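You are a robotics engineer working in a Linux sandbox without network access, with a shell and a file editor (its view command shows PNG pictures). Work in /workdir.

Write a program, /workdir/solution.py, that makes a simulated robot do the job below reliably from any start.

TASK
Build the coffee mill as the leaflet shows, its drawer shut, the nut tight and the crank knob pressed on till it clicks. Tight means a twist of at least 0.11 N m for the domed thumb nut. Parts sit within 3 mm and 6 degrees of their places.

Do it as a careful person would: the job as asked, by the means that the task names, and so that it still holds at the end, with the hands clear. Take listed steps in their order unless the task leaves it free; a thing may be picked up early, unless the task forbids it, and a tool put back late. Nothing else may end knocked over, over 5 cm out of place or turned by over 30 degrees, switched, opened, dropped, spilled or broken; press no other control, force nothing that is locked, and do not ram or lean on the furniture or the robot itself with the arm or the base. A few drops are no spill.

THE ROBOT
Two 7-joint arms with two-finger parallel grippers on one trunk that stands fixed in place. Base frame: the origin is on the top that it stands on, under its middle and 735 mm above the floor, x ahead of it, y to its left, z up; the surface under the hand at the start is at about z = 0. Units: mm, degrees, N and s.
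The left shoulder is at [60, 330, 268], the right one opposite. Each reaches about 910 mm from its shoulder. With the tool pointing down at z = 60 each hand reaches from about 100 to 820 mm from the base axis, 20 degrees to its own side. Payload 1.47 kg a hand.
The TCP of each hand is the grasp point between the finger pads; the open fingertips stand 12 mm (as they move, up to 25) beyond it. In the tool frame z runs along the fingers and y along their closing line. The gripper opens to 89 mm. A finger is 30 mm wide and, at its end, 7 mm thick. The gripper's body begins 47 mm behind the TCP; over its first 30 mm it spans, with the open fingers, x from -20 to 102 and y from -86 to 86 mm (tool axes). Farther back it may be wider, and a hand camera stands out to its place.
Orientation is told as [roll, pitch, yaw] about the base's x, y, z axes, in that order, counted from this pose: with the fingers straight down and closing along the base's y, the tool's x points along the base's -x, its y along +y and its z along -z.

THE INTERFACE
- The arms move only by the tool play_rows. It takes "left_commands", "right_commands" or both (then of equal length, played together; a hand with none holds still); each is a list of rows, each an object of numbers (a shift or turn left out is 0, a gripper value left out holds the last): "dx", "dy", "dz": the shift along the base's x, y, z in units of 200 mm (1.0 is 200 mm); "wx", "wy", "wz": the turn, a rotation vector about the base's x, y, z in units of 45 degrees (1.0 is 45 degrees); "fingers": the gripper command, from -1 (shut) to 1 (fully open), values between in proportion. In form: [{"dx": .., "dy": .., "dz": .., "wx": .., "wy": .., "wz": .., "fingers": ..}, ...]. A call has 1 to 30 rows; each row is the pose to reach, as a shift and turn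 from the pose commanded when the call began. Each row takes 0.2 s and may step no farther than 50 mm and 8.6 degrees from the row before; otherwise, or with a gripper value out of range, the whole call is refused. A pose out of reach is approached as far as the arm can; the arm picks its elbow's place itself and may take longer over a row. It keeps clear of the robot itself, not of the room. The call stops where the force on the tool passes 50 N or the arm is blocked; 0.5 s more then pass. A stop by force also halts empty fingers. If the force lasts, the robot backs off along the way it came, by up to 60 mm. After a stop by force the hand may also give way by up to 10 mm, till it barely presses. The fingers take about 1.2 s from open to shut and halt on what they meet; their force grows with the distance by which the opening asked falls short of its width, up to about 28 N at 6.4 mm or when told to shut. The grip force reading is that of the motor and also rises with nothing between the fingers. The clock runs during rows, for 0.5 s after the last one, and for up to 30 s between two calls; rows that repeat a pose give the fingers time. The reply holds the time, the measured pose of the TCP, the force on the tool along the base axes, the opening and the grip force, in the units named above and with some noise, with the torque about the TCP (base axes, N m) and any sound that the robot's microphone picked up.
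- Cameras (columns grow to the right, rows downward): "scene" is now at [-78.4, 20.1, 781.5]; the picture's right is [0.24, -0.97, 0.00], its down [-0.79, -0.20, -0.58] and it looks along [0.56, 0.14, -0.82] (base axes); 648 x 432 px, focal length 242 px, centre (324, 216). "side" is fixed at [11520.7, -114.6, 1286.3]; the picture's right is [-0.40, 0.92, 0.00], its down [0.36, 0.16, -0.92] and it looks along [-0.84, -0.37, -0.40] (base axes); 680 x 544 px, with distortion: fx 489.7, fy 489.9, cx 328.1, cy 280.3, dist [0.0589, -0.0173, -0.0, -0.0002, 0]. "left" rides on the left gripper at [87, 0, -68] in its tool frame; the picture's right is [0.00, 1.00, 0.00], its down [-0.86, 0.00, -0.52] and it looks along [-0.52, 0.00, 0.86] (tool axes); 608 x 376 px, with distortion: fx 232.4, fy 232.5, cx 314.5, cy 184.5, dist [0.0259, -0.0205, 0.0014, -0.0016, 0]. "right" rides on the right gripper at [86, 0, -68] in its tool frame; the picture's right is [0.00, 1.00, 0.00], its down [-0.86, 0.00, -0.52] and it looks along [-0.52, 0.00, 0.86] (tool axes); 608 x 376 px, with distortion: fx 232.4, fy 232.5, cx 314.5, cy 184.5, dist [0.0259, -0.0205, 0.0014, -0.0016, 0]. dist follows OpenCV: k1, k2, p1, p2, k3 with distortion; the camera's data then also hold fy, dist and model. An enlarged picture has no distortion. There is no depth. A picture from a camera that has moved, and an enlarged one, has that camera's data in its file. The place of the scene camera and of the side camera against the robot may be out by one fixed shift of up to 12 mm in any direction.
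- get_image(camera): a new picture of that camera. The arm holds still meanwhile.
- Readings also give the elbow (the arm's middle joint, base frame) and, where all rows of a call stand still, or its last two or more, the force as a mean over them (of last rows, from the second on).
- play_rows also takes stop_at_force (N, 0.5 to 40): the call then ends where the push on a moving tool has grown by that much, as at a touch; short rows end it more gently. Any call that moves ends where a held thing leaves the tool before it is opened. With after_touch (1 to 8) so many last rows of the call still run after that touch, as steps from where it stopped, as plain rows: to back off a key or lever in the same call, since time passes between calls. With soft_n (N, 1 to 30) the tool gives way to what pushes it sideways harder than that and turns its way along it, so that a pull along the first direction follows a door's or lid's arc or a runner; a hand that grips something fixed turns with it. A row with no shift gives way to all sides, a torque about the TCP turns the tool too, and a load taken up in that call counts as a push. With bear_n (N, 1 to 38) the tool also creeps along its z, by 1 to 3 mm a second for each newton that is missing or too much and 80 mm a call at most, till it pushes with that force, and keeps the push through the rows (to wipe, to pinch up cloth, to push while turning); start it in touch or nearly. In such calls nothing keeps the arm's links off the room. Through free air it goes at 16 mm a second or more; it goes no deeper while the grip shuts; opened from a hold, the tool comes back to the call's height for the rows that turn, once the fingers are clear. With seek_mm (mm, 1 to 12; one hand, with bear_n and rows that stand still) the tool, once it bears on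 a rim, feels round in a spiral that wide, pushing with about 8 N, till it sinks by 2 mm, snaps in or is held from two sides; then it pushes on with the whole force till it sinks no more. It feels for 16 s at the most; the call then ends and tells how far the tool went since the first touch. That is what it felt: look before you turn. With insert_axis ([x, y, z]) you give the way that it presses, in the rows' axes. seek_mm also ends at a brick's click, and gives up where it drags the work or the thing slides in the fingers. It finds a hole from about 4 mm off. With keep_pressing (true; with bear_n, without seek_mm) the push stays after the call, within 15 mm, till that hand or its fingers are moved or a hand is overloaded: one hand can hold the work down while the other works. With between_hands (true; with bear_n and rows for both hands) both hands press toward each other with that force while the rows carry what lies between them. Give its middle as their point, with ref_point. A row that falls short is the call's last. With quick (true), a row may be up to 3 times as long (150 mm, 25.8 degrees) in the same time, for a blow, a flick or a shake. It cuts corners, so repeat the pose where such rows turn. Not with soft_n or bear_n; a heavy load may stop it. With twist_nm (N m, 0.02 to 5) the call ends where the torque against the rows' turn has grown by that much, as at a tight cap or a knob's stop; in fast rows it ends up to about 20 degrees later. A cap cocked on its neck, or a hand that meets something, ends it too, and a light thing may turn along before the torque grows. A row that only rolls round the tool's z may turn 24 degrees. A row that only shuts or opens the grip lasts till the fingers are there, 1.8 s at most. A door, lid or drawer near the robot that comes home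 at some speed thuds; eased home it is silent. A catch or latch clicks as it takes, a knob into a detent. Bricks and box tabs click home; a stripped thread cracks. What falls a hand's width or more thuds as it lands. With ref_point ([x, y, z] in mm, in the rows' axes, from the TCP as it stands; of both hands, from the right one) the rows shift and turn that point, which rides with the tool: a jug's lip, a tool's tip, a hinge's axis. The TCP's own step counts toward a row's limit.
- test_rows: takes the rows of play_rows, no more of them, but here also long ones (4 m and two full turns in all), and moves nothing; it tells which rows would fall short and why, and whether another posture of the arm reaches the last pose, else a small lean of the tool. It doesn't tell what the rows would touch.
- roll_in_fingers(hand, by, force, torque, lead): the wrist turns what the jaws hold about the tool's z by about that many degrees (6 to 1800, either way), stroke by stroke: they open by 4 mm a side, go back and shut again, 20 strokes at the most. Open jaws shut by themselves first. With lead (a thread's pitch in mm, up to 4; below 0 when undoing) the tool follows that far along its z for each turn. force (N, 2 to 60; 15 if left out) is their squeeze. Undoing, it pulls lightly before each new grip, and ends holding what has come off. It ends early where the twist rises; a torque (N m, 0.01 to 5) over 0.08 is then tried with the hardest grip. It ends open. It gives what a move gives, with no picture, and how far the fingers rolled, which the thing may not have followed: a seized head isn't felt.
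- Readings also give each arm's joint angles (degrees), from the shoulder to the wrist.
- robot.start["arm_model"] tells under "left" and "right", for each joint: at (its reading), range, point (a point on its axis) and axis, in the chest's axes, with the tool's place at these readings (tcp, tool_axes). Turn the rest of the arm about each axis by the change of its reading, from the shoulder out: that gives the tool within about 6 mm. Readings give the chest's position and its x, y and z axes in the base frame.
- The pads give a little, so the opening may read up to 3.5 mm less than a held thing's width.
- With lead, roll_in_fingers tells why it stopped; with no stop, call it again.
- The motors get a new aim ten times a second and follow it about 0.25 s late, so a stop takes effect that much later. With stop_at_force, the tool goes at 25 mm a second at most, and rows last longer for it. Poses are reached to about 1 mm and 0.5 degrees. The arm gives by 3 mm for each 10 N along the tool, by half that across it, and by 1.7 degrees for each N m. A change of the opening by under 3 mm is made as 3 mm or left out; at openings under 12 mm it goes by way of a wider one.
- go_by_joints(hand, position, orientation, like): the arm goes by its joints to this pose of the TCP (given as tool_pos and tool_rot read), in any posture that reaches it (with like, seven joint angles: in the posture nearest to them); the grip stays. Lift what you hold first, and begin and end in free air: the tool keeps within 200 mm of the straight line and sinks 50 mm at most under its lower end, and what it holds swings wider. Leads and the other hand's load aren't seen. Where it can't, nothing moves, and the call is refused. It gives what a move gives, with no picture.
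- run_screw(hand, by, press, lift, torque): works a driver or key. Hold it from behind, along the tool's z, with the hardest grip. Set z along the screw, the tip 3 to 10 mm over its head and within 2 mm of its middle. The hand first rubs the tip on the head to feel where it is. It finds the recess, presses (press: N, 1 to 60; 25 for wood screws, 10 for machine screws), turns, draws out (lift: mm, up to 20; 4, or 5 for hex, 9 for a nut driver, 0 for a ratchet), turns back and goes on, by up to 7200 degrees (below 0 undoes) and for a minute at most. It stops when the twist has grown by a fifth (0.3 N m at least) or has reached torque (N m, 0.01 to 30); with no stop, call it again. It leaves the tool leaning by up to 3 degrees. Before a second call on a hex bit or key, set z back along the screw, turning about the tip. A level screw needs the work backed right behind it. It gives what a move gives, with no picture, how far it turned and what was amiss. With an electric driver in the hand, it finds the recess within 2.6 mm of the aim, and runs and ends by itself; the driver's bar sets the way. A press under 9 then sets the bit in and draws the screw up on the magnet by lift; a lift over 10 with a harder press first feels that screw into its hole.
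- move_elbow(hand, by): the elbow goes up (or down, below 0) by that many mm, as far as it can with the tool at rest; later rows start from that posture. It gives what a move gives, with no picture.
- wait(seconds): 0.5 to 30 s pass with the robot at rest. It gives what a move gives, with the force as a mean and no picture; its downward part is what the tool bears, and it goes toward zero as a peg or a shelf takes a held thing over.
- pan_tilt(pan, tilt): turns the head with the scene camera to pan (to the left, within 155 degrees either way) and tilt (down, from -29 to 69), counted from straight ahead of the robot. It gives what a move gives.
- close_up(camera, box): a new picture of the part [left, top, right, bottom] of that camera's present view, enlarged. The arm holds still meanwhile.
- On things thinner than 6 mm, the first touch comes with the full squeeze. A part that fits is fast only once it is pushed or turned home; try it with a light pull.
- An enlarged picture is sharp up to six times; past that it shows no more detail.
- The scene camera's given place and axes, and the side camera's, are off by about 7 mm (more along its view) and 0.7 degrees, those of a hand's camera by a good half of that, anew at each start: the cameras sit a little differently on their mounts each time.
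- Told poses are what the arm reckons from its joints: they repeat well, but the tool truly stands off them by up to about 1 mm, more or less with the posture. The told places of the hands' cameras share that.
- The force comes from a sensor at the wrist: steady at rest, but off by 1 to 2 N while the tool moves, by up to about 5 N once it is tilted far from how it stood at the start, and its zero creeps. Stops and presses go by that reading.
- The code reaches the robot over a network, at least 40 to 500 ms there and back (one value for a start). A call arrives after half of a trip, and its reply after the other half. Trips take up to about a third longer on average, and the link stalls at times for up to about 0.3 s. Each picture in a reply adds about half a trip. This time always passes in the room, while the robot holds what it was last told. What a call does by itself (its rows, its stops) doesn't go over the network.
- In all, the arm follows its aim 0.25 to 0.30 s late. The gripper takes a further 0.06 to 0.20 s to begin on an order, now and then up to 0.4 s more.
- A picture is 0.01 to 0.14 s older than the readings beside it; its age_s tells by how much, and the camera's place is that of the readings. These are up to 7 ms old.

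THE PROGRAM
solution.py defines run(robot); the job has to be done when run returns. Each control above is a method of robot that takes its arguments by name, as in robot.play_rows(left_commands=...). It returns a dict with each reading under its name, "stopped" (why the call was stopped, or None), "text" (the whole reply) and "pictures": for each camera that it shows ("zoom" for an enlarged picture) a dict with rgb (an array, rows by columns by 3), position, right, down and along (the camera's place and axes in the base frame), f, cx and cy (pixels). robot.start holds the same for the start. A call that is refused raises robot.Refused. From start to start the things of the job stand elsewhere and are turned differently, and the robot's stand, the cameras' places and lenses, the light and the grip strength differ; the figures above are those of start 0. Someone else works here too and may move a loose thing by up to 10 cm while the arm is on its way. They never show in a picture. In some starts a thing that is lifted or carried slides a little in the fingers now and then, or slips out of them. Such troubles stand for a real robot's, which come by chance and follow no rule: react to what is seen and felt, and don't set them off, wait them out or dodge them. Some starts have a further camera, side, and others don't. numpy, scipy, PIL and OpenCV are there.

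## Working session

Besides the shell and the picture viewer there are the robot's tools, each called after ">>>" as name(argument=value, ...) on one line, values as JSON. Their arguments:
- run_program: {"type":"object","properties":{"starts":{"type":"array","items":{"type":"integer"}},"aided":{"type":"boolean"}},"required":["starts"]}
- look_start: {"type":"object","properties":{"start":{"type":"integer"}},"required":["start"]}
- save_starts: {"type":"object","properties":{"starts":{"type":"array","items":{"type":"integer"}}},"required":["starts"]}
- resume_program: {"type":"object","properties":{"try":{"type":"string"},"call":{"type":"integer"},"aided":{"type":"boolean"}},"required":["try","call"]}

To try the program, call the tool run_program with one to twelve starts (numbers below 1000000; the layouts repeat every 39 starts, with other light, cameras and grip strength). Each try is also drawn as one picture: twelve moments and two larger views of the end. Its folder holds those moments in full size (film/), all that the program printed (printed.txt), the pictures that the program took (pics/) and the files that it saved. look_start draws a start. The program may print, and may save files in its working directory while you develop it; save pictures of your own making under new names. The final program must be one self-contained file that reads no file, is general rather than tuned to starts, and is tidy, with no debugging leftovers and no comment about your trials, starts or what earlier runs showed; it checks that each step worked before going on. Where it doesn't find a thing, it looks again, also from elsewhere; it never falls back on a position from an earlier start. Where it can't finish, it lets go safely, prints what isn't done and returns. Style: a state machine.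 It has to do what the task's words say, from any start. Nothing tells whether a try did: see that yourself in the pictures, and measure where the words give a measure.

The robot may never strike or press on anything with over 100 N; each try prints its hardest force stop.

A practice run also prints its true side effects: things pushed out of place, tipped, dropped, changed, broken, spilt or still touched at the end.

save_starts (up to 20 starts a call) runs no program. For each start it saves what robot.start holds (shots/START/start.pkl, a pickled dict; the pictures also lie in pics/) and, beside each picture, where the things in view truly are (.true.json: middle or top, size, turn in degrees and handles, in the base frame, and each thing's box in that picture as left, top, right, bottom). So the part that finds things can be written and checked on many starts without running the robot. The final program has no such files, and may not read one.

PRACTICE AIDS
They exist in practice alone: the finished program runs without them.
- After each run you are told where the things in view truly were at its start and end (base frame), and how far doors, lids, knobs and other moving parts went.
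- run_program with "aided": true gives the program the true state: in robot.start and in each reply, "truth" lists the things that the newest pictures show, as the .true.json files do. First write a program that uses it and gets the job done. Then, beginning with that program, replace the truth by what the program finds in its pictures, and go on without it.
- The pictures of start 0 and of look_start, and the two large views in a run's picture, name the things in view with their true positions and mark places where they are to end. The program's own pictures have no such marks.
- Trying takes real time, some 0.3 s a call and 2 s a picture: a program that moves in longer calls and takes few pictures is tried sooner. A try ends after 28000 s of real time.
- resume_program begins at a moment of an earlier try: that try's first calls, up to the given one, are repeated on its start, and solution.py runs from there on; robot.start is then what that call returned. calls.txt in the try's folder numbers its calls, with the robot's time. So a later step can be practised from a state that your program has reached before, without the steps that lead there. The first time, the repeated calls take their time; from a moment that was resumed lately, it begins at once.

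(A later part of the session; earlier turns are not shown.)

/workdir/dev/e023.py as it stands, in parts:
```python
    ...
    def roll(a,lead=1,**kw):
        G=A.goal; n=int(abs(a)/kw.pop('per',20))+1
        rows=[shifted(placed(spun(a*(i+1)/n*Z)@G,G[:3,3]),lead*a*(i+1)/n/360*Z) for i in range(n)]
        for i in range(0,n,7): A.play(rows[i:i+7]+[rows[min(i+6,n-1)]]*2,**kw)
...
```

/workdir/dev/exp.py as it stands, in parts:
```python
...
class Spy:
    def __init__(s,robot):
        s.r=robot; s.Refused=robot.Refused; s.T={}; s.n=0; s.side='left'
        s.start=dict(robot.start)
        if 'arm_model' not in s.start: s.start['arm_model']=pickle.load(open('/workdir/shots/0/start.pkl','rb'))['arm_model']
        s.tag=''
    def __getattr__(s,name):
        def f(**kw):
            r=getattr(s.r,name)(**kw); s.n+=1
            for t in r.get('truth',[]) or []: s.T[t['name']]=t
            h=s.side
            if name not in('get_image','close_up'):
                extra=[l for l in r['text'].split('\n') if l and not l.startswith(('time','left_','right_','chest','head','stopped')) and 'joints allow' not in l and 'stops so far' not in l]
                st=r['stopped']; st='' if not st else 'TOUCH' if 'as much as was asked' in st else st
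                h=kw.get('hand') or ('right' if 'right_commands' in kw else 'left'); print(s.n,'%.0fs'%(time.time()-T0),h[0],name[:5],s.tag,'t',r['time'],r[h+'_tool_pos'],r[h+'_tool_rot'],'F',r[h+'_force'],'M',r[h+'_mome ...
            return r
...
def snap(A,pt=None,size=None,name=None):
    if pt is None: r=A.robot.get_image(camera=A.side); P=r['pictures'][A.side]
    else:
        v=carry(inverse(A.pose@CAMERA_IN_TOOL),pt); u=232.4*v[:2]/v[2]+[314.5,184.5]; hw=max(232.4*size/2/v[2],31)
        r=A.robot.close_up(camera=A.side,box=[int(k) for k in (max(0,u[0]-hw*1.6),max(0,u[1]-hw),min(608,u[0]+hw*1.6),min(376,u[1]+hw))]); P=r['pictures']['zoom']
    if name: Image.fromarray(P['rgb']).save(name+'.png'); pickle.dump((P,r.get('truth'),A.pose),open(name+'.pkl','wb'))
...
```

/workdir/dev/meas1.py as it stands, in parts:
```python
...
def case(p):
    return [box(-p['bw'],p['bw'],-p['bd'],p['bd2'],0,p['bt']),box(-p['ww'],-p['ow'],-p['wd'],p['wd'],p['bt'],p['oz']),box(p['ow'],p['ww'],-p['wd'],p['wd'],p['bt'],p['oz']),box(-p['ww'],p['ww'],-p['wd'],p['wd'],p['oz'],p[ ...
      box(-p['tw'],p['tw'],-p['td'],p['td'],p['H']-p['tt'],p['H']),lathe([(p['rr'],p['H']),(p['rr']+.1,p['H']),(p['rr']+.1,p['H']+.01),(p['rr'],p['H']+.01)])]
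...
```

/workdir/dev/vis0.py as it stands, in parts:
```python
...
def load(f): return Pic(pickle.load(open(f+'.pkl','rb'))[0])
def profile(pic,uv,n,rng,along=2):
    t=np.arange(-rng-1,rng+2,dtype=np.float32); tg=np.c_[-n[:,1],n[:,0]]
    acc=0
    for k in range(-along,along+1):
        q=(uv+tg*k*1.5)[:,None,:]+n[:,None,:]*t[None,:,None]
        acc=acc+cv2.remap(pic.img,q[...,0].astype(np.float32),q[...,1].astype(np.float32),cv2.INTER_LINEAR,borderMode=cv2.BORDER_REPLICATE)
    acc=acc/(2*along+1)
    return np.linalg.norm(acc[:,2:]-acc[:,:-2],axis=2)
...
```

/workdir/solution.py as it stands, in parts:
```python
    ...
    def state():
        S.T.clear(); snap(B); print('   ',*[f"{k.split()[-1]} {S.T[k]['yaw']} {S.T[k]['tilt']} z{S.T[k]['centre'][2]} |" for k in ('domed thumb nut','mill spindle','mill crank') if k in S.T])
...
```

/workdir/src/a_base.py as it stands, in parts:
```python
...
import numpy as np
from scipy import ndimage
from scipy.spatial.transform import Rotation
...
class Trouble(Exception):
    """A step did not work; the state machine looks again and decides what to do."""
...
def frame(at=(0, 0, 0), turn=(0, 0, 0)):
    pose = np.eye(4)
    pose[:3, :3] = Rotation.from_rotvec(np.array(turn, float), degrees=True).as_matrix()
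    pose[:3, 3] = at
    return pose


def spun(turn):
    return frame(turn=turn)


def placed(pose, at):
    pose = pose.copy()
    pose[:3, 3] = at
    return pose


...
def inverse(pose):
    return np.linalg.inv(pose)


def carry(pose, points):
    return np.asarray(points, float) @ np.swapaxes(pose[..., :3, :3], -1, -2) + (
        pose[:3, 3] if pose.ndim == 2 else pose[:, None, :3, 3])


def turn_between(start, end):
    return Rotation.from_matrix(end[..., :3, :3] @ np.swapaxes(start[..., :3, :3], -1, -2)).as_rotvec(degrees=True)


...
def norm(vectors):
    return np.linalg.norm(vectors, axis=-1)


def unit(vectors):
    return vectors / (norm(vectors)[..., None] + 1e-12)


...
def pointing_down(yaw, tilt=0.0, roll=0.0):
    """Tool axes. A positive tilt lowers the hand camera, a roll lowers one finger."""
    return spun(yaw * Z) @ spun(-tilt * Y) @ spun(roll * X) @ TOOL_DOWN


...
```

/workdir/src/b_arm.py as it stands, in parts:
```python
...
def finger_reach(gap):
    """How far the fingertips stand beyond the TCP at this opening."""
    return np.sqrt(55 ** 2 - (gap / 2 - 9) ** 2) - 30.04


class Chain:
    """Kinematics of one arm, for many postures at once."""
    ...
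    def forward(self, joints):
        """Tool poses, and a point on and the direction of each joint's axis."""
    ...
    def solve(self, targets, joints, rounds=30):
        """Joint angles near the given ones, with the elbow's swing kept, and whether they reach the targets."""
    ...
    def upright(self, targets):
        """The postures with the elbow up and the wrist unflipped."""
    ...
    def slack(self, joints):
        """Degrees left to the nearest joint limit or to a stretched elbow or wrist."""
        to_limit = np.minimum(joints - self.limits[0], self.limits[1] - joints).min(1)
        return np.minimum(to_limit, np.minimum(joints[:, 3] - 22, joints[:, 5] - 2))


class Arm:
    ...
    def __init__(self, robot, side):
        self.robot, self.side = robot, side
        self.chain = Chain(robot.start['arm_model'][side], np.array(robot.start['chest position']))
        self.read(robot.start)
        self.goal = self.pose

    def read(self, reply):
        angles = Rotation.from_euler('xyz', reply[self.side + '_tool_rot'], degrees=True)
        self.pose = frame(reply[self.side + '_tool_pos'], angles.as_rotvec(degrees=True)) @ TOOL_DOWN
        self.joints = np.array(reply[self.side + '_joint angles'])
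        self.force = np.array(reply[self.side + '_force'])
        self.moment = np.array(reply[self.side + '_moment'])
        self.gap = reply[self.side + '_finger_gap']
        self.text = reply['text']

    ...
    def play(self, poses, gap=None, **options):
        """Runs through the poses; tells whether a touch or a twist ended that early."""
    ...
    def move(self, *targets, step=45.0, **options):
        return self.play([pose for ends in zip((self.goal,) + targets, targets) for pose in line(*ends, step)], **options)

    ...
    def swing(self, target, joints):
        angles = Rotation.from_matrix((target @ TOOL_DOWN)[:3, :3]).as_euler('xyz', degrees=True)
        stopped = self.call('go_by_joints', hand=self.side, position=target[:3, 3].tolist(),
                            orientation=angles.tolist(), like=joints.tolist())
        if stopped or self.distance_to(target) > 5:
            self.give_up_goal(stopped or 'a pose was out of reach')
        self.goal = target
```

View /tmp/a.png

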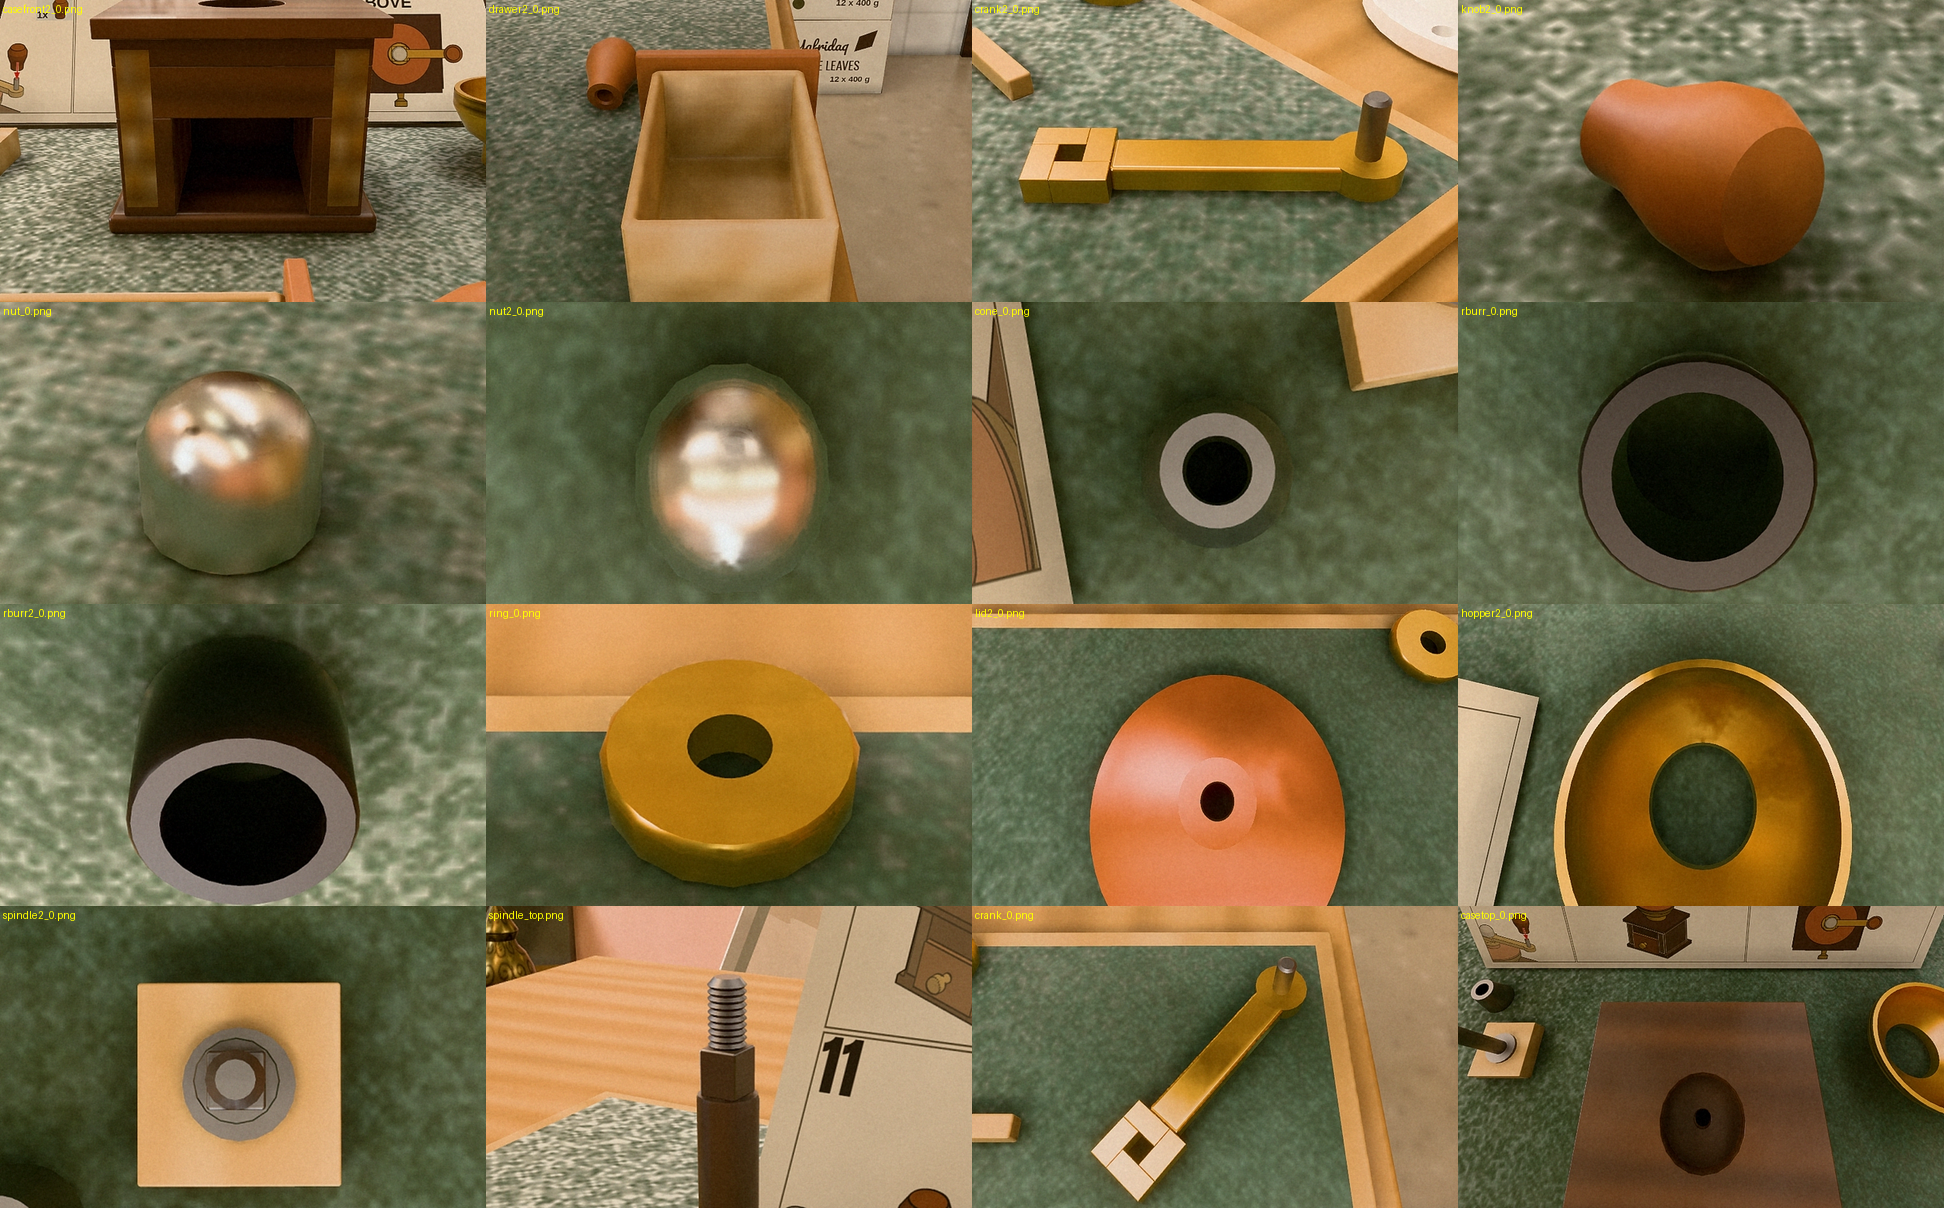

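```bash
cd /workdir; cat > src/c_shapes.py <<'E'


# ---------------------------------------------------------------- shapes

def box_distance(points, half):
    beyond = np.abs(points) - half
    return norm(np.maximum(beyond, 0)) + np.minimum(beyond.max(-1), 0)


class Block:
    faces = np.array([[0, 2, 3, 1], [4, 5, 7, 6], [0, 1, 5, 4], [2, 6, 7, 3], [0, 4, 6, 2], [1, 3, 7, 5]])

    def __init__(self, xs, ys, zs, pose=np.eye(4)):
        self.pose = pose @ frame(np.mean([xs, ys, zs], 1))
        self.half = np.ptp([xs, ys, zs], axis=1) / 2
        self.corners = carry(self.pose, self.half * np.array(list(itertools.product((-1, 1), repeat=3)))[:, ::-1])

    def distance(self, points):
        return box_distance(carry(inverse(self.pose), points), self.half)


class Turned:
    """A body of revolution about z; its profile of (radius, height) runs counterclockwise."""

    def __init__(self, profile, pose=np.eye(4), sides=32):
        self.pose, self.profile = pose, np.array(profile, float)
        angles = np.arange(sides) * 2 * np.pi / sides
        self.corners = carry(pose, [(max(r, 1e-3) * np.cos(a), max(r, 1e-3) * np.sin(a), z) for r, z in profile for a in angles])
        grid = np.arange(len(self.corners)).reshape(-1, sides)
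        faces = np.stack([grid, np.roll(grid, -1, 1), np.roll(grid, (-1, -1), (0, 1)), np.roll(grid, -1, 0)], -1)
        self.faces = (faces if profile[0][0] else faces[:-1]).reshape(-1, 4)

    def distance(self, points):
        local = carry(inverse(self.pose), points)
        offset = np.c_[norm(local[:, :2]) + 1e-6, local[:, 2] + 1e-6][:, None] - self.profile
        run = np.roll(self.profile, -1, 0) - self.profile
        share = np.clip((offset * run).sum(2) / (run * run).sum(1), 0, 1)
        level = offset[..., 1] / (run[:, 1] + 1e-12)
        crossings = ((level >= 0) & (level < 1) & (level * run[:, 0] > offset[..., 0])).sum(1)
        return norm(offset - share[..., None] * run).min(1) * np.where(crossings % 2, -1, 1)


class Shape:
    """A union of solids, with samples along its edges and over its skin."""

    def __init__(self, *solids, spacing=2.0):
        self.solids = solids
        self.corners = np.vstack([solid.corners for solid in solids])
        firsts = np.cumsum([0] + [len(solid.corners) for solid in solids])
        faces = np.vstack([solid.faces + first for solid, first in zip(solids, firsts)])
        self.middle = (self.corners.max(0) + self.corners.min(0)) / 2
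        self.half = self.corners.max(0) - self.middle
        self.radius = norm(self.corners - self.middle).max()
        self.triangles = self.corners[np.vstack([faces[:, :3], faces[:, [0, 2, 3]]])]
        quads = self.corners[faces]
        areas = np.cross(quads[:, 2] - quads[:, 0], quads[:, 3] - quads[:, 1]) / 2
        self.sample_edges(faces, unit(areas), spacing)
        chance = np.random.default_rng(0)
        chosen = quads[chance.choice(len(quads), 200, p=norm(areas) / norm(areas).sum())]
        u, v = chance.random((2, 200, 1))
        self.skin = (1 - v) * ((1 - u) * chosen[:, 0] + u * chosen[:, 1]) + v * ((1 - u) * chosen[:, 3] + u * chosen[:, 2])

    def sample_edges(self, faces, normals, spacing):
        owners, samples = {}, []
        for face, normal in zip(faces, normals):
            for ends in zip(face, np.roll(face, -1)):
                owners.setdefault(tuple(sorted(ends)), []).append(normal)
        for (first, last), pair in owners.items():
            run = self.corners[last] - self.corners[first]
            count = int(np.ceil((norm(run) - 0.05) / spacing))
            samples += [(self.corners[first] + (i + 0.5) / count * run, run / count, *pair) for i in range(count)]
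        points, runs, left, right = np.array(samples).transpose(1, 0, 2)
        in_corner = self.distance(points + 0.3 * (left + right)) < 0
        in_seam = np.minimum(self.distance(points + 0.3 * (left - right)), self.distance(points + 0.3 * (right - left))) < 0
        real = in_corner | ~in_seam | ((left * right).sum(1) > 0.1)
        self.points, self.runs, self.left, self.right = points[real], runs[real], left[real], right[real]

    def distance(self, points):
        return np.min([solid.distance(points) for solid in self.solids], 0)

    def hides(self, eye, points):
        """Which of the points lie behind the shape."""
        fans, rays = self.triangles - eye, points - eye
        sides = np.cross(np.roll(fans, -1, 1), np.roll(fans, -2, 1))
        volume = (fans[:, 0] * sides[:, 0]).sum(1)
        facing = volume < -1e-6
        shares = (sides[facing] / volume[facing, None, None]) @ rays.T
        return ((shares.min(1) >= 0) & (shares.sum(1) > 1 + 0.5 / norm(rays))).any(0)

    def outline(self, eye):
        """The samples of the silhouette and of the sharp edges that this eye sees, and the edges' runs there."""
        left, right = (((eye - self.points) * normals).sum(1) > 0 for normals in (self.left, self.right))
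        sharp = (self.left * self.right).sum(1) < 0.75
        shown = np.flatnonzero((left != right) | (sharp & left))
        shown = shown[~self.hides(eye, self.points[shown])]
        return self.points[shown], self.runs[shown]


def hand_balls(gap):
    """The gripper with its camera as balls (x, y, z, radius) in the tool frame."""
    side, tip = gap / 2, finger_reach(gap)
    half = [(x, side + 3.5, tip - back, 3.5) for x in (-11.5, -5.75, 0, 5.75, 11.5) for back in (3.5, 10, 18, 27, 35)]
    half += [(x, side + 7, tip - back, 6) for x in (-4, 4) for back in (16, 27, 38)]
    half += [(0, side + out, tip - back, 10) for out, back in ((9, 46), (23, 55), (39, 62))]
    half += [(x, y, -61, 14) for x in (-13, 0, 13) for y in (7, 29)] + [(0, 14, -92, 33), (-44, 12, -92, 24)]
    middle = [(0, 0, -125, 44), (0, 0, -165, 48), (45, 0, -101, 10), (62, 0, -91, 10), (92, 0, -76, 23)]
    return np.vstack([half, np.array(half) * (1, -1, 1, 1), middle])


def finger_shape(gap):
    side, tip = gap / 2, finger_reach(gap)
    half = [Block((-15.5, 15.5), (side - 0.5, side + 7.5), (tip - 39, tip + 0.7), pose) for pose in (np.eye(4), spun(180 * Z))]
    half += [Block((-11, 11), (side + 1, side + 15), (tip - 55, tip - 10), pose) for pose in (np.eye(4), spun(180 * Z))]
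    return Shape(*half, Block((-28, 28), (-side - 50, side + 50), (-110, tip - 52)), spacing=100)
E
cat > src/d_kit.py <<'E'


# ---------------------------------------------------------------- the kit

BOARD_HALF = np.array([384.0, 274.0])
BOARD_HEIGHT = 9.0
CASE_ON_BOARD = frame((0, -44, 0))
EASEL_ON_BOARD = frame((0, 75, 0))
STAND_ON_BOARD = frame((-160, 0, 0))
CRANK_ARM = 78.1
SPINDLE_TIP = 187.0

FIXTURES = {
    'case': Shape(Block((-60, 60), (-58, 58), (0, 10)), Block((-60, 60), (-58, 58), (90, 98)),
                  Block((-54, -30.25), (-52, 52), (10, 56)), Block((30.25, 54), (-52, 52), (10, 56)),
                  Block((-30.25, 30.25), (44, 52), (10, 56)), Block((-54, 54), (-52, 52), (56, 90)),
                  Turned([(20.7, 98), (20.72, 98), (20.72, 98.02), (20.7, 98.02)])),
    'stand': Shape(Block((-20, 20), (-20, 20), (0, 18))),
    'easel': Shape(Block((-212, 212), (0, 60), (0, 300), spun(-27 * X)), Block((-212, 212), (60, 195), (0, 200)), spacing=50),
}


@dataclass
class Hold:
    """Where the pads may meet a part: y of the pose is their closing line, z their usual way in."""
    pose: np.ndarray
    width: float
    depth: float
    cost: float = 0.0


def hold(at, width, depth, yaw=0.0, roll=0.0, cost=0.0):
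    return Hold(placed(pointing_down(yaw, 0, roll), at), width, depth, cost)


@dataclass
class Part:
    """`seat` is its place in the case's frame; `tumbles` are the turns, from upright, in which it can lie."""
    shape: Shape
    tone: str
    seat: np.ndarray
    holds: list
    tumbles: list
    is_round: bool = True
    may_slide: float = 0.0


def over_x(*angles):
    return [angle * X for angle in angles]


def over_y(*angles):
    return [angle * Y for angle in angles]


PARTS = {
    'drawer': Part(
        Shape(Block((-29.4, -25.9), (0, 94), (0, 43)), Block((25.9, 29.4), (0, 94), (0, 43)),
              Block((-25.9, 25.9), (0, 3.5), (0, 43)), Block((-25.9, 25.9), (90.5, 94), (0, 43)),
              Block((-25.9, 25.9), (3.5, 90.5), (0, 3.5)), Block((-35.8, 35.8), (-6, 0), (0, 49.5)),
              Turned([(0, 6), (4.2, 6), (4.2, 14), (8.8, 18), (8.8, 25.6), (0, 25.6)], frame((0, 0, 25), 90 * X), 16)),
        'wood', frame((0, -52, 10)),
        [hold((0, y, 34), 59, 8, yaw, cost=cost) for yaw in (90, 270) for y, cost in ((25, 0), (47, 3), (72, 5))],
        over_y(0, 90, -90, 180), is_round=False),
    'spindle': Part(
        Shape(Turned([(0, -16), (4, -16), (4, 0), (11, 0), (11, 3), (5, 3), (5, 91), (0, 91)], sides=24),
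              Block((-3.2, 3.2), (-3.2, 3.2), (91, 99)), Turned([(0, 99), (3, 99), (3, 108), (2, 109), (0, 109)], sides=16)),
        'steel', frame((0, 0, 78)), [hold((0, 0, 80), 10, 11), hold((0, 0, 55), 10, 5, cost=1)], over_y(0, 94.4)),
    'cone': Part(
        Shape(Turned([(5.5, 0), (13.5, 0), (9, 25), (5.5, 25)])),
        'dark', frame((0, 0, 81)), [hold((0, 0, 18), 21.5, 3)], over_y(0, 100.2, 180), may_slide=30),
    'ring burr': Part(
        Shape(Turned([(15.5, 0), (20, 0), (20, 29.4), (19.4, 30), (14.2, 30)])),
        'dark', frame((0, 0, 78)), [hold((0, 0, 25), 40, 4), hold((0, 0, 15), 40, 6, cost=1)], over_y(0, 90, 180), may_slide=30),
    'hopper': Part(
        Shape(Turned([(20.8, 0), (25, 0), (25, 11), (34.4, 18.3), (44.5, 33.5), (45.8, 44), (42.7, 44), (41.3, 34.5),
                      (32, 20.5), (20.8, 12)], sides=48)),
        'brass', frame((0, 0, 98)),
        [hold((0, 42.5, 39), 5.5, 4, yaw, roll) for yaw, roll in ((0, -6), (180, 6))], over_y(0, 180)),
    'lid': Part(
        Shape(Turned([(5.6, 0), (41, 0), (41, 5.5), (46.4, 5.5), (46.4, 8.6), (13.1, 14.7), (13.1, 24), (5.6, 24)], sides=48)),
        'copper', frame((0, 0, 136.5)), [hold((0, 0, 20.5), 26.2, 4)], over_y(0, 180, 160)),
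    'setting ring': Part(
        Shape(Turned([(5.6, 0), (17, 0), (17, 7.3), (16.1, 8.2), (5.6, 8.2)])),
        'brass', frame((0, 0, 160.5)), [hold((0, 0, 6), 34, 3.5)], over_y(0, 90)),
    'crank': Part(
        Shape(Block((-11, -3.7), (-11, 11), (0, 8)), Block((3.7, 11), (-11, 11), (0, 8)),
              Block((-3.7, 3.7), (-11, -3.7), (0, 8)), Block((-3.7, 3.7), (3.7, 11), (0, 8)), Block((11, 70), (-5.7, 5.7), (0, 8)),
              Turned([(0, 0), (10, 0), (10, 8), (3.5, 8), (3.5, 25), (0, 25)], frame((CRANK_ARM, 0, 0)), 24)),
        'brass', frame((0, 0, 169)),
        [hold((x, 0, 6), width, 3.5, yaw, cost=cost) for yaw in (0, 180) for x, width, cost in ((0, 22, 0), (36, 11.4, 4))],
        over_x(0, 90, -90), is_round=False),
    'nut': Part(
        Shape(Turned([(0, 0), (11.2, 0), (11.2, 12), (9.5, 16), (5.3, 19), (0, 20)])),
        'steel', frame((0, 0, 177)), [hold((0, 0, 9), 22.4, 5)], over_y(0, 90, 180)),
    'knob': Part(
        Shape(Turned([(3.6, 0), (8.65, 0), (8.65, 5.6), (13.1, 19.5), (13.6, 26.2), (10.1, 35), (0.01, 35), (0.01, 18), (3.6, 18)])),
        'copper', frame((CRANK_ARM, 0, 177)), [hold((0, 0, 23), 27, 9)], over_y(77.4, 0, 180)),
}
SHAPES = {**FIXTURES, **{name: part.shape for name, part in PARTS.items()}}
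E
cat > src/e_plan.py <<'E'


# ---------------------------------------------------------------- free ways

class Bench(dict):
    """The poses of the things that are known to stand on the table, by name."""
    floor = BOARD_HEIGHT

    def room(self, centres, radii, ignore=()):
        """The distance from each set of balls to the nearest thing."""
        radii = np.broadcast_to(radii, centres.shape[:-1])
        room = centres[..., 2] - self.floor - radii
        for name in self.keys() - set(ignore):
            shape, local = SHAPES[name], carry(inverse(self[name]), centres)
            near = box_distance(local - shape.middle, shape.half) - radii < np.minimum(room, 45)
            room[near] = np.minimum(room[near], shape.distance(local[near]) - radii[near])
        return np.minimum(room.min(-1), 45)


def cheapest_way(cost, start, end):
    """The cells of the cheapest way across a grid, after the first; none if it is barred."""
    cell = np.arange(cost.size).reshape(cost.shape)
    pairs = ((cell[:-1], cell[1:], 1.0), (cell[:, :-1], cell[:, 1:], 0.8),
             (cell[:-1, :-1], cell[1:, 1:], 1.3), (cell[:-1, 1:], cell[1:, :-1], 1.3))
    first, second = (np.concatenate([pair[i].ravel() for pair in pairs]) for i in (0, 1))
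    lengths = np.concatenate([np.full(pair[0].size, pair[2]) for pair in pairs])
    graph = sparse.csr_matrix((lengths * (cost.flat[first] + cost.flat[second]), (first, second)), (cost.size,) * 2)
    total, before = sparse.csgraph.dijkstra(graph, False, cell[end], return_predecessors=True)
    way = [cell[start]]
    while np.isfinite(total[way[-1]]) and way[-1] != cell[end]:
        way.append(before[way[-1]])
    return way[1:]


class Hand(Arm):
    """An arm that finds its way among the things. `load` names what it holds, at `load_pose` in the tool frame."""

    def __init__(self, robot, side, bench):
        super().__init__(robot, side)
        self.bench, self.load, self.load_pose = bench, None, None

    def hand_room(self, poses, gap, ignore=()):
        balls = hand_balls(gap)
        return self.bench.room(carry(poses, balls[:, :3]), balls[:, 3], ignore)

    def arm_room(self, joints, reached):
        _, points, axes = self.chain.forward(joints)
        elbow, wrist, flange = points[:, 3], points[:, 4], points[:, 6]
        forearm = axes[:, 4] * ((elbow - wrist) * axes[:, 4]).sum(1, keepdims=True)
        centres = [wrist + share * forearm for share in np.linspace(0, 1, 8)] + [elbow, flange, flange + 60 * axes[:, 6]]
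        room = self.bench.room(np.stack(centres, 1), 58.0)
        return np.where(reached & (self.chain.slack(joints) > 4), room, -np.inf)

    def room(self, poses, gap, ignore=()):
        """The clearance of hand and arm at each pose; minus infinity where it is out of reach."""
        room = self.hand_room(poses, gap, ignore)
        free = room > 0
        if free.any():
            room[free] = np.minimum(room[free], self.arm_room(*self.chain.upright(poses[free])))
        return room

    def route(self, target):
        """A free way to the target. A load is kept low, where a slip does least harm."""
        (first, last), _ = self.chain.upright(np.array([self.goal, target]))
        fine = self.chain.forward(np.linspace(first, last, 21))[0]
        count = 20 * max(norm(np.diff(fine[:, :2, 3], axis=0)).max() / 28, norm(turn_between(fine[:-1], fine[1:])).max() / 7.5)
        joints = np.linspace(first, last, int(count) + 2)
        ends = self.goal[2, 3], target[2, 3]
        levels = np.union1d(np.arange(min(ends), max(*ends, 440) + 1, 20), ends)
        poses = np.repeat(self.chain.forward(joints)[0], len(levels), 0)
        poses[:, 2, 3] = np.tile(levels, len(joints))
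        room = np.minimum(self.hand_room(poses, self.gap),
                          self.arm_room(*self.chain.solve(poses, np.repeat(joints, len(levels), 0))))
        if self.load:
            room = np.minimum(room, self.bench.room(carry(poses @ self.load_pose, SHAPES[self.load].skin), 3.0))
        wanted, height_cost = (22, poses[:, 2, 3] / 40) if self.load else (40, 0)
        cost = np.where(room > 0, 1 + height_cost + np.maximum(wanted - room, 0) ** 2 / 4, np.inf).reshape(len(joints), -1)
        start, end = (0, np.searchsorted(levels, ends[0])), (-1, np.searchsorted(levels, ends[1]))
        cost[start] = cost[end] = 1
        way = cheapest_way(cost, start, end)
        return list(poses[way[:-1]]) + [target] if way else None

    def travel(self, target):
        way = self.route(target)
        if way is None:
            raise Trouble('no free way was found')
        self.play(way)

    def viewpoints(self, point, distance, direction, ignore=()):
        """Free tool poses from which the camera sees the point, best first: those that look along the direction."""
        turns = np.array([pointing_down(yaw, tilt) for yaw in range(0, 360, 15) for tilt in range(-50, 91, 10)])
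        in_tool = CAMERA_IN_TOOL[:3, 3] + distance * np.array([-np.sin(0.3), 0, np.cos(0.3)])
        poses = turns.copy()
        poses[:, :3, 3] = point - turns[:, :3, :3] @ in_tool
        eyes = (poses @ CAMERA_IN_TOOL)[:, :3, 3]
        sight = eyes[:, None] + np.linspace(0, 1 - 30 / distance, 40)[:, None] * (point - eyes)[:, None]
        joints, _ = self.chain.upright(poses)
        cost = 60 * norm(unit(point - eyes) - unit(np.array(direction, float))) + np.abs(joints[:, 6]) / 12
        cost += 3 * np.maximum(12 - self.bench.room(sight, 0.0, ignore), 0)
        free = self.room(poses, self.gap) > 25
        return poses[free][np.argsort(cost[free])]

    def face(self, point, distance, direction, ignore=()):
        for pose in self.viewpoints(point, distance, direction, ignore)[:8]:
            way = self.route(pose)
            if way:
                return self.play(way + [pose])
        raise Trouble('no viewpoint was reached')

    def park(self):
        """Goes up and out to its own side, where it hides nothing."""
        outward = np.sign(self.chain.shoulder[1])
        pose = placed(pointing_down(180 + 20 * outward), self.chain.shoulder + (300, 110 * outward, 150))
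        self.move(placed(self.goal, np.r_[self.goal[:2, 3], max(self.goal[2, 3], 400)]))
        self.swing(pose, self.chain.upright(pose[None])[0][0])
E
sed -i 's/^from scipy import ndimage$/from scipy import ndimage, sparse/' src/a_base.py
cat > dev/load.py <<'E'
import glob,sys,pickle,time,os,json
for _f in sorted(glob.glob('/workdir/src/*.py')): exec(compile(open(_f).read(),_f,'exec'))
np.set_printoptions(suppress=True,precision=2,linewidth=200)
TRUE={'grounds drawer':'drawer','mill spindle':'spindle','cone burr':'cone','ring burr':'ring burr','bean hopper':'hopper','copper hopper lid':'lid','setting ring':'setting ring','mill crank':'crank','domed thumb nut':'nut','wooden crank knob':'knob','coffee mill leaflet':'easel','inlaid mill case':'case','coffee mill board':'board'}
def start_truth(s):
    T={}
    for f in sorted(glob.glob(f'/workdir/shots/{s%39}/pics/*.true.json')):
        for t in json.load(open(f))['things']:
            if t['name'] in TRUE: T.setdefault(TRUE[t['name']],t)
    return T
E
python3 - <<'E'
exec(open('/workdir/dev/load.py').read())
for s in (0,1,3,19):
    for k,t in start_truth(s).items(): print(s,k,{a:b for a,b in t.items() if a not in('name','box')})
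for k,s in SHAPES.items(): print(k,len(s.points),len(s.triangles),s.middle,s.half)
E
```

```text
0 drawer {'centre': [578.0, 355.0, 34.0], 'size': [72.0, 120.0, 50.0], 'yaw': -90.0, 'tilt': 0, 'foot_top_z': [9.0, 59.0]}
0 spindle {'centre': [715.0, 108.0, 73.0], 'size': [22.0, 22.0, 125.0], 'yaw': 180.0, 'tilt': 0, 'foot_top_z': [11.0, 136.0]}
0 cone {'centre': [745.0, 62.0, 22.0], 'size': [27.0, 26.0, 25.0], 'yaw': -176.0, 'tilt': 0, 'foot_top_z': [9.0, 34.0]}
0 ring burr {'centre': [863.0, 302.0, 24.0], 'size': [40.0, 40.0, 30.0], 'yaw': -93.0, 'tilt': 0, 'foot_top_z': [9.0, 39.0]}
0 hopper {'centre': [385.0, 108.0, 31.0], 'size': [91.0, 91.0, 44.0], 'yaw': 180.0, 'tilt': 0, 'foot_top_z': [9.0, 53.0]}
0 lid {'centre': [244.0, 122.0, 21.0], 'size': [92.0, 88.0, 24.0], 'yaw': -94.0, 'tilt': 0, 'foot_top_z': [9.0, 33.0]}
0 setting ring {'centre': [183.0, 219.0, 13.0], 'size': [34.0, 34.0, 8.0], 'yaw': 13.0, 'tilt': 0, 'foot_top_z': [9.0, 18.0]}
0 crank {'centre': [228.0, 336.0, 22.0], 'size': [99.0, 22.0, 26.0], 'yaw': 139.0, 'tilt': 0, 'foot_top_z': [9.0, 35.0]}
0 nut {'centre': [657.0, 290.0, 19.0], 'size': [23.0, 23.0, 20.0], 'yaw': 46.0, 'tilt': 0, 'foot_top_z': [9.0, 29.0]}
0 knob {'centre': [484.0, 296.0, 21.0], 'size': [27.0, 26.0, 36.0], 'yaw': -92.0, 'tilt': 77, 'foot_top_z': [4.0, 38.0]}
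0 easel {'centre': [555.0, -63.0, 142.0], 'size': [420.0, 193.0, 265.0], 'yaw': 180.0, 'tilt': 0, 'foot_top_z': [9.0, 274.0]}
0 case {'centre': [555.0, 152.0, 58.0], 'size': [124.0, 118.0, 98.0], 'yaw': 180.0, 'tilt': 0, 'foot_top_z': [9.0, 107.0]}
0 board {'centre': [555.0, 108.0, 14.0], 'size': [780.0, 560.0, 27.0], 'yaw': 180.0, 'tilt': 0, 'foot_top_z': [0.0, 27.0]}
1 drawer {'centre': [562.0, 282.0, 34.0], 'size': [72.0, 120.0, 50.0], 'yaw': 106.0, 'tilt': 0, 'foot_top_z': [9.0, 59.0]}
1 spindle {'centre': [715.0, 108.0, 73.0], 'size': [22.0, 22.0, 125.0], 'yaw': 180.0, 'tilt': 0, 'foot_top_z': [11.0, 136.0]}
1 cone {'centre': [857.0, 109.0, 22.0], 'size': [27.0, 26.0, 25.0], 'yaw': 45.0, 'tilt': 0, 'foot_top_z': [9.0, 34.0]}
1 ring burr {'centre': [755.0, 168.0, 24.0], 'size': [40.0, 40.0, 30.0], 'yaw': -135.0, 'tilt': 0, 'foot_top_z': [9.0, 39.0]}
1 hopper {'centre': [405.0, 125.0, 31.0], 'size': [91.0, 91.0, 44.0], 'yaw': 20.0, 'tilt': 0, 'foot_top_z': [9.0, 53.0]}
1 lid {'centre': [241.0, 97.0, 21.0], 'size': [92.0, 88.0, 24.0], 'yaw': 117.0, 'tilt': 0, 'foot_top_z': [9.0, 33.0]}
1 setting ring {'centre': [244.0, 348.0, 13.0], 'size': [34.0, 34.0, 8.0], 'yaw': 177.0, 'tilt': 0, 'foot_top_z': [9.0, 18.0]}
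1 crank {'centre': [376.0, 244.0, 26.0], 'size': [99.0, 22.0, 26.0], 'yaw': 158.0, 'tilt': 5, 'foot_top_z': [9.0, 43.0]}
1 nut {'centre': [340.0, 361.0, 19.0], 'size': [23.0, 23.0, 20.0], 'yaw': -2.0, 'tilt': 0, 'foot_top_z': [9.0, 29.0]}
1 knob {'centre': [274.0, 224.0, 21.0], 'size': [27.0, 26.0, 36.0], 'yaw': -128.0, 'tilt': 77, 'foot_top_z': [4.0, 38.0]}
1 easel {'centre': [555.0, -63.0, 142.0], 'size': [420.0, 193.0, 265.0], 'yaw': 180.0, 'tilt': 0, 'foot_top_z': [9.0, 274.0]}
1 case {'centre': [555.0, 152.0, 58.0], 'size': [124.0, 118.0, 98.0], 'yaw': 180.0, 'tilt': 0, 'foot_top_z': [9.0, 107.0]}
1 board {'centre': [555.0, 108.0, 14.0], 'size': [780.0, 560.0, 27.0], 'yaw': 180.0, 'tilt': 0, 'foot_top_z': [0.0, 27.0]}
3 drawer {'centre': [402.0, -257.0, 34.0], 'size': [72.0, 120.0, 50.0], 'yaw': -85.0, 'tilt': 0, 'foot_top_z': [9.0, 59.0]}
3 spindle {'centre': [385.0, -108.0, 73.0], 'size': [22.0, 22.0, 125.0], 'yaw': 0.0, 'tilt': 0, 'foot_top_z': [11.0, 136.0]}
3 cone {'centre': [265.0, -116.0, 22.0], 'size': [27.0, 26.0, 25.0], 'yaw': 136.0, 'tilt': 0, 'foot_top_z': [9.0, 34.0]}
3 ring burr {'centre': [385.0, -356.0, 24.0], 'size': [40.0, 40.0, 30.0], 'yaw': -93.0, 'tilt': 0, 'foot_top_z': [9.0, 39.0]}
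3 hopper {'centre': [714.0, -131.0, 31.0], 'size': [91.0, 91.0, 44.0], 'yaw': 163.0, 'tilt': 0, 'foot_top_z': [9.0, 53.0]}
3 lid {'centre': [882.0, -69.0, 21.0], 'size': [92.0, 88.0, 24.0], 'yaw': 126.0, 'tilt': 0, 'foot_top_z': [9.0, 33.0]}
3 setting ring {'centre': [532.0, -378.0, 13.0], 'size': [34.0, 34.0, 8.0], 'yaw': 11.0, 'tilt': 0, 'foot_top_z': [9.0, 18.0]}
3 crank {'centre': [533.0, -360.0, 30.0], 'size': [99.0, 22.0, 26.0], 'yaw': -140.0, 'tilt': 10, 'foot_top_z': [9.0, 51.0]}
3 nut {'centre': [796.0, -190.0, 19.0], 'size': [23.0, 23.0, 20.0], 'yaw': 98.0, 'tilt': 0, 'foot_top_z': [9.0, 29.0]}
3 knob {'centre': [599.0, -269.0, 21.0], 'size': [27.0, 26.0, 36.0], 'yaw': -113.0, 'tilt': 77, 'foot_top_z': [0.0, 42.0]}
3 case {'centre': [545.0, -152.0, 58.0], 'size': [124.0, 118.0, 98.0], 'yaw': 0.0, 'tilt': 0, 'foot_top_z': [9.0, 107.0]}
3 easel {'centre': [545.0, 63.0, 142.0], 'size': [420.0, 193.0, 265.0], 'yaw': 0.0, 'tilt': 0, 'foot_top_z': [9.0, 274.0]}
3 board {'centre': [545.0, -108.0, 14.0], 'size': [780.0, 560.0, 27.0], 'yaw': 0.0, 'tilt': 0, 'foot_top_z': [0.0, 27.0]}
19 drawer {'centre': [677.0, 296.0, 34.0], 'size': [72.0, 120.0, 50.0], 'yaw': -149.0, 'tilt': 0, 'foot_top_z': [9.0, 59.0]}
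19 spindle {'centre': [715.0, 108.0, 73.0], 'size': [22.0, 22.0, 125.0], 'yaw': 180.0, 'tilt': 0, 'foot_top_z': [11.0, 136.0]}
19 cone {'centre': [798.0, 66.0, 22.0], 'size': [27.0, 26.0, 25.0], 'yaw': 104.0, 'tilt': 0, 'foot_top_z': [9.0, 34.0]}
19 ring burr {'centre': [892.0, 284.0, 24.0], 'size': [40.0, 40.0, 30.0], 'yaw': 101.0, 'tilt': 0, 'foot_top_z': [9.0, 39.0]}
19 hopper {'centre': [367.0, 108.0, 31.0], 'size': [91.0, 91.0, 44.0], 'yaw': -89.0, 'tilt': 0, 'foot_top_z': [9.0, 53.0]}
19 lid {'centre': [235.0, 125.0, 21.0], 'size': [92.0, 88.0, 24.0], 'yaw': -178.0, 'tilt': 0, 'foot_top_z': [9.0, 33.0]}
19 setting ring {'centre': [446.0, 342.0, 13.0], 'size': [34.0, 34.0, 8.0], 'yaw': -76.0, 'tilt': 0, 'foot_top_z': [9.0, 18.0]}
19 crank {'centre': [316.0, 219.0, 26.0], 'size': [99.0, 22.0, 26.0], 'yaw': 155.0, 'tilt': 32, 'foot_top_z': [8.0, 43.0]}
19 nut {'centre': [562.0, 350.0, 19.0], 'size': [23.0, 23.0, 20.0], 'yaw': 31.0, 'tilt': 0, 'foot_top_z': [9.0, 29.0]}
19 knob {'centre': [223.0, 329.0, 21.0], 'size': [27.0, 26.0, 36.0], 'yaw': -1.0, 'tilt': 77, 'foot_top_z': [4.0, 38.0]}
19 easel {'centre': [555.0, -63.0, 142.0], 'size': [420.0, 193.0, 265.0], 'yaw': 180.0, 'tilt': 0, 'foot_top_z': [9.0, 274.0]}
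19 case {'centre': [555.0, 152.0, 58.0], 'size': [124.0, 118.0, 98.0], 'yaw': 180.0, 'tilt': 0, 'foot_top_z': [9.0, 107.0]}
19 board {'centre': [555.0, 108.0, 14.0], 'size': [780.0, 560.0, 27.0], 'yaw': 180.0, 'tilt': 0, 'foot_top_z': [0.0, 27.0]}
case 2135 328 [ 0.    0.   49.01] [60.   58.   49.01]
stand 196 12 [0. 0. 9.] [20. 20.  9.]
easel 116 24 [  0.    97.5  120.03] [212.    97.5  147.27]
drawer 1470 232 [ 0.   34.2  24.75] [35.8  59.8  24.75]
spindle 1968 476 [ 0.   0.  46.5] [11.  11.  62.5]
cone 1184 256 [ 0.   0.  12.5] [13.5 13.5 12.5]
ring burr 1504 320 [ 0.  0. 15.] [20. 20. 15.]
hopper 4176 960 [ 0.  0. 22.] [45.8 45.8 22. ]
lid 3792 768 [ 0.  0. 12.] [46.4 46.4 12. ]
setting ring 960 320 [0.  0.  4.1] [17.  17.   4.1]
crank 958 300 [38.55  0.   12.5 ] [49.55 11.   12.5 ]
nut 864 320 [ 0.  0. 10.] [11.2 11.2 10. ]
knob 1824 576 [ 0.   0.  17.5] [13.6 13.6 17.5]
```

```bash
cd /workdir; cat > dev/collect.py <<'E'
exec(open('/workdir/dev/load.py').read())
T0=time.time()
def run(robot):
    T={TRUE[t['name']]:t for t in robot.start['truth'] if t['name'] in TRUE}
    s=int(os.getcwd().split('start')[-1]); T={**start_truth(s),**T}
    bench=Bench(); case=frame(T['case']['centre'][:2]+[9],T['case']['yaw']*Z); board=case@inverse(CASE_ON_BOARD)
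    bench['case']=case; bench['easel']=board@EASEL_ON_BOARD; bench['stand']=board@STAND_ON_BOARD; bench['spindle']=bench['stand']@frame((0,0,18))
    hands={k:Hand(robot,k,bench) for k in('left','right')}
    for h in hands.values(): h.park()
    A=hands['left' if case[1,3]>0 else 'right']; out=[]
    def keep(tag,r,cam):
        out.append(dict(tag=tag,P=r['pictures'][cam],pose=A.pose,gap=A.gap,truth=r.get('truth'),side=A.side)); print(tag,round(time.time()-T0),r['time'])
    def zoom(tag,pt,size):
        v=carry(inverse(A.pose@CAMERA_IN_TOOL),pt); u=232.4*v[:2]/v[2]+[314.5,184.5]; hw=max(232.4*size/2/v[2],31.5)
        keep(tag,robot.close_up(camera=A.side,box=[int(k) for k in (max(0,u[0]-hw*1.617),max(0,u[1]-hw),min(608,u[0]+hw*1.617),min(376,u[1]+hw))]),'zoom')
    robot.pan_tilt(pan=0,tilt=53); keep('scene',robot.get_image(camera='scene'),'scene')
    R=case[:3,:3]
    for i,d in enumerate([(0,.7,-.7),(.6,.2,-.8),(-.6,.2,-.8),(0,-.1,-1)]):
        p=carry(case,[0,0,60]); A.face(p,260,R@d,['case']); print(A.joints,A.goal[:3,3]); zoom('cal%d'%i,p,190)
        if i==0: zoom('leaflet',carry(board,[0,143,135]),330)
    for i,x in enumerate((-255,0,255)):
        p=carry(board,[x,-110,0]); A.face(p,400,R@[0,.15,-1]); print(A.joints,A.goal[:3,3]); zoom('survey%d'%i,p,370)
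        for k,t in T.items():
            b=carry(inverse(board),t['centre'])
            if k in PARTS and np.clip(round(b[0]/255),-1,1)==i-1: zoom('zoom %s'%k,np.array(t['centre'])+np.random.randn(3)*3,160 if k in('drawer','crank','hopper','lid','spindle') else 100)
    pickle.dump(out,open('/workdir/data/%d.pkl'%s,'wb'))
E
mkdir -p data; echo "exec(open('/workdir/dev/collect.py').read())" > solution.py
cat > dev/fake.py <<'E'
exec(open('/workdir/dev/load.py').read())
class Fake:
    """kinematic stand-in, no pictures"""
    class Refused(Exception): pass
    def __init__(s,n):
        s.start=pickle.load(open(f'/workdir/shots/{n}/start.pkl','rb')); s.state={k:v for k,v in s.start.items() if k!='pictures'}; s.rows=0
        s.ch={k:Chain(s.start['arm_model'][k],np.array(s.start['chest position'])) for k in('left','right')}
    def pose(s,h): return frame(s.state[h+'_tool_pos'],Rotation.from_euler('xyz',s.state[h+'_tool_rot'],degrees=True).as_rotvec(degrees=True))@TOOL_DOWN
    def put(s,h,P):
        s.state[h+'_tool_pos']=P[:3,3].tolist(); s.state[h+'_tool_rot']=Rotation.from_matrix((P@TOOL_DOWN)[:3,:3]).as_euler('xyz',degrees=True).tolist()
        s.state[h+'_joint angles']=s.ch[h].upright(P[None])[0][0].tolist()
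    def play_rows(s,left_commands=None,right_commands=None,**k):
        h,rows=('left',left_commands) if left_commands else ('right',right_commands); P0=s.pose(h); Q=P0
        for r in rows:
            P=placed(spun(45*np.array([r['wx'],r['wy'],r['wz']]))@P0,P0[:3,3]+200*np.array([r['dx'],r['dy'],r['dz']]))
            assert norm(P[:3,3]-Q[:3,3])<50 and norm(turn_between(P,Q))<8.6,(P,Q); Q=P; s.rows+=1
            if 'fingers' in r: s.state[h+'_finger_gap']=(r['fingers']+1)*44.5
        s.put(h,P); return dict(s.state)
    def go_by_joints(s,hand,position,orientation,like):
        s.put(hand,frame(position,Rotation.from_euler('xyz',orientation,degrees=True).as_rotvec(degrees=True))@TOOL_DOWN); return dict(s.state)
E
python3 - <<'E'
exec(open('/workdir/dev/fake.py').read())
for s in (1,2):
    robot=Fake(s); T=start_truth(s)
    bench=Bench(); case=frame(T['case']['centre'][:2]+[9],T['case']['yaw']*Z); board=case@inverse(CASE_ON_BOARD)
    bench['case']=case; bench['easel']=board@EASEL_ON_BOARD; bench['stand']=board@STAND_ON_BOARD; bench['spindle']=bench['stand']@frame((0,0,18))
    hands={k:Hand(robot,k,bench) for k in('left','right')}
    for h in hands.values(): h.park(); print(h.joints)
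    A=hands['left' if case[1,3]>0 else 'right']; R=case[:3,:3]
    for p,dist,d in [(carry(case,[0,0,60]),260,d) for d in [(0,.7,-.7),(.6,.2,-.8),(-.6,.2,-.8),(0,-.1,-1)]]+[(carry(board,[x,-110,0]),400,[0,.15,-1]) for x in(-255,0,255)]:
        t=time.time(); r=robot.rows; A.face(p,dist,R@d,['case']); print(round(time.time()-t,2),robot.rows-r,A.joints,A.goal[:3,3],A.goal[:3,2],unit(p-(A.goal@CAMERA_IN_TOOL)[:3,3])@R)
E
```

```text
[-20.13 -27.55   0.   111.58  -0.    95.96  -0.13]
[-20.12 -27.55   0.   111.59  -0.01  95.97  -0.12]
0.27 14 [ -1.14   6.46   0.   112.6   33.27  65.67  73.56] [555.   233.65 230.15] [-0.   -0.5  -0.87] [-0.    0.73 -0.68]
0.23 13 [12.63 37.76  0.   60.21  9.26 99.77 27.78] [605.64 165.57 241.88] [-0.33 -0.09 -0.94] [ 0.58  0.16 -0.8 ]
0.31 30 [  21.51  -26.61    0.    160.77  120.5     7.54 -126.2 ] [429.84 224.26 177.39] [ 0.66 -0.38 -0.64] [-0.47  0.27 -0.84]
0.26 17 [ 12.38   2.38   0.   112.82  10.2   60.55 -67.31] [544.38 191.64 244.93] [ 0.04 -0.17 -0.98] [ 0.03 -0.12 -0.99]
0.22 10 [ 6.95 25.86  0.   74.86  3.18 59.5  -9.18] [734.82 238.14 314.97] [ 0.33 -0.09 -0.94] [-0.05  0.01 -1.  ]
0.2 11 [ 11.9  -24.82   0.   133.29   1.35  51.56  -3.75] [479.82 238.14 314.97] [ 0.33 -0.09 -0.94] [-0.05  0.01 -1.  ]
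0.21 11 [ 17.63 -81.2    0.   157.42   4.22  84.21 -12.07] [232.6  256.92 314.97] [ 0.3  -0.17 -0.94] [-0.04  0.02 -1.  ]
[-20.13 -27.57   0.   111.6    0.    95.97  -0.13]
[-20.16 -27.56   0.   111.58  -0.01  95.98  -0.14]
0.26 13 [ -7.35   5.45   0.   113.35  32.12  68.83  68.77] [ 545.   -283.65  230.15] [ 0.    0.5  -0.87] [ 0.    0.73 -0.68]
0.25 25 [  10.04  -34.09    0.    168.15   98.4    15.33 -111.84] [ 419.84 -274.26  177.39] [ 0.66  0.38 -0.64] [ 0.47  0.27 -0.84]
0.28 25 [ 8.39 32.28  0.   68.83  7.86 97.29 23.13] [ 595.64 -215.57  241.88] [-0.33  0.09 -0.94] [-0.58  0.16 -0.8 ]
0.21 8 [ 14.68 -20.9    0.   143.53   0.17  37.38  -0.42] [ 476.45 -220.37  235.13] [ 0.33  0.09 -0.94] [ 0.05  0.01 -1.  ]
0.19 12 [ 15.13 -87.91   0.   157.95  -0.05  89.97   0.13] [ 214.82 -288.14  314.97] [ 0.33  0.09 -0.94] [ 0.05  0.01 -1.  ]
0.19 12 [  4.1  -28.29   0.   135.83   4.64  52.89 -13.06] [ 469.82 -288.14  314.97] [ 0.33  0.09 -0.94] [ 0.05  0.01 -1.  ]
0.19 11 [  2.29  22.54   0.    79.69   5.06  58.33 -14.62] [ 724.82 -288.14  314.97] [ 0.33  0.09 -0.94] [ 0.05  0.01 -1.  ]
```

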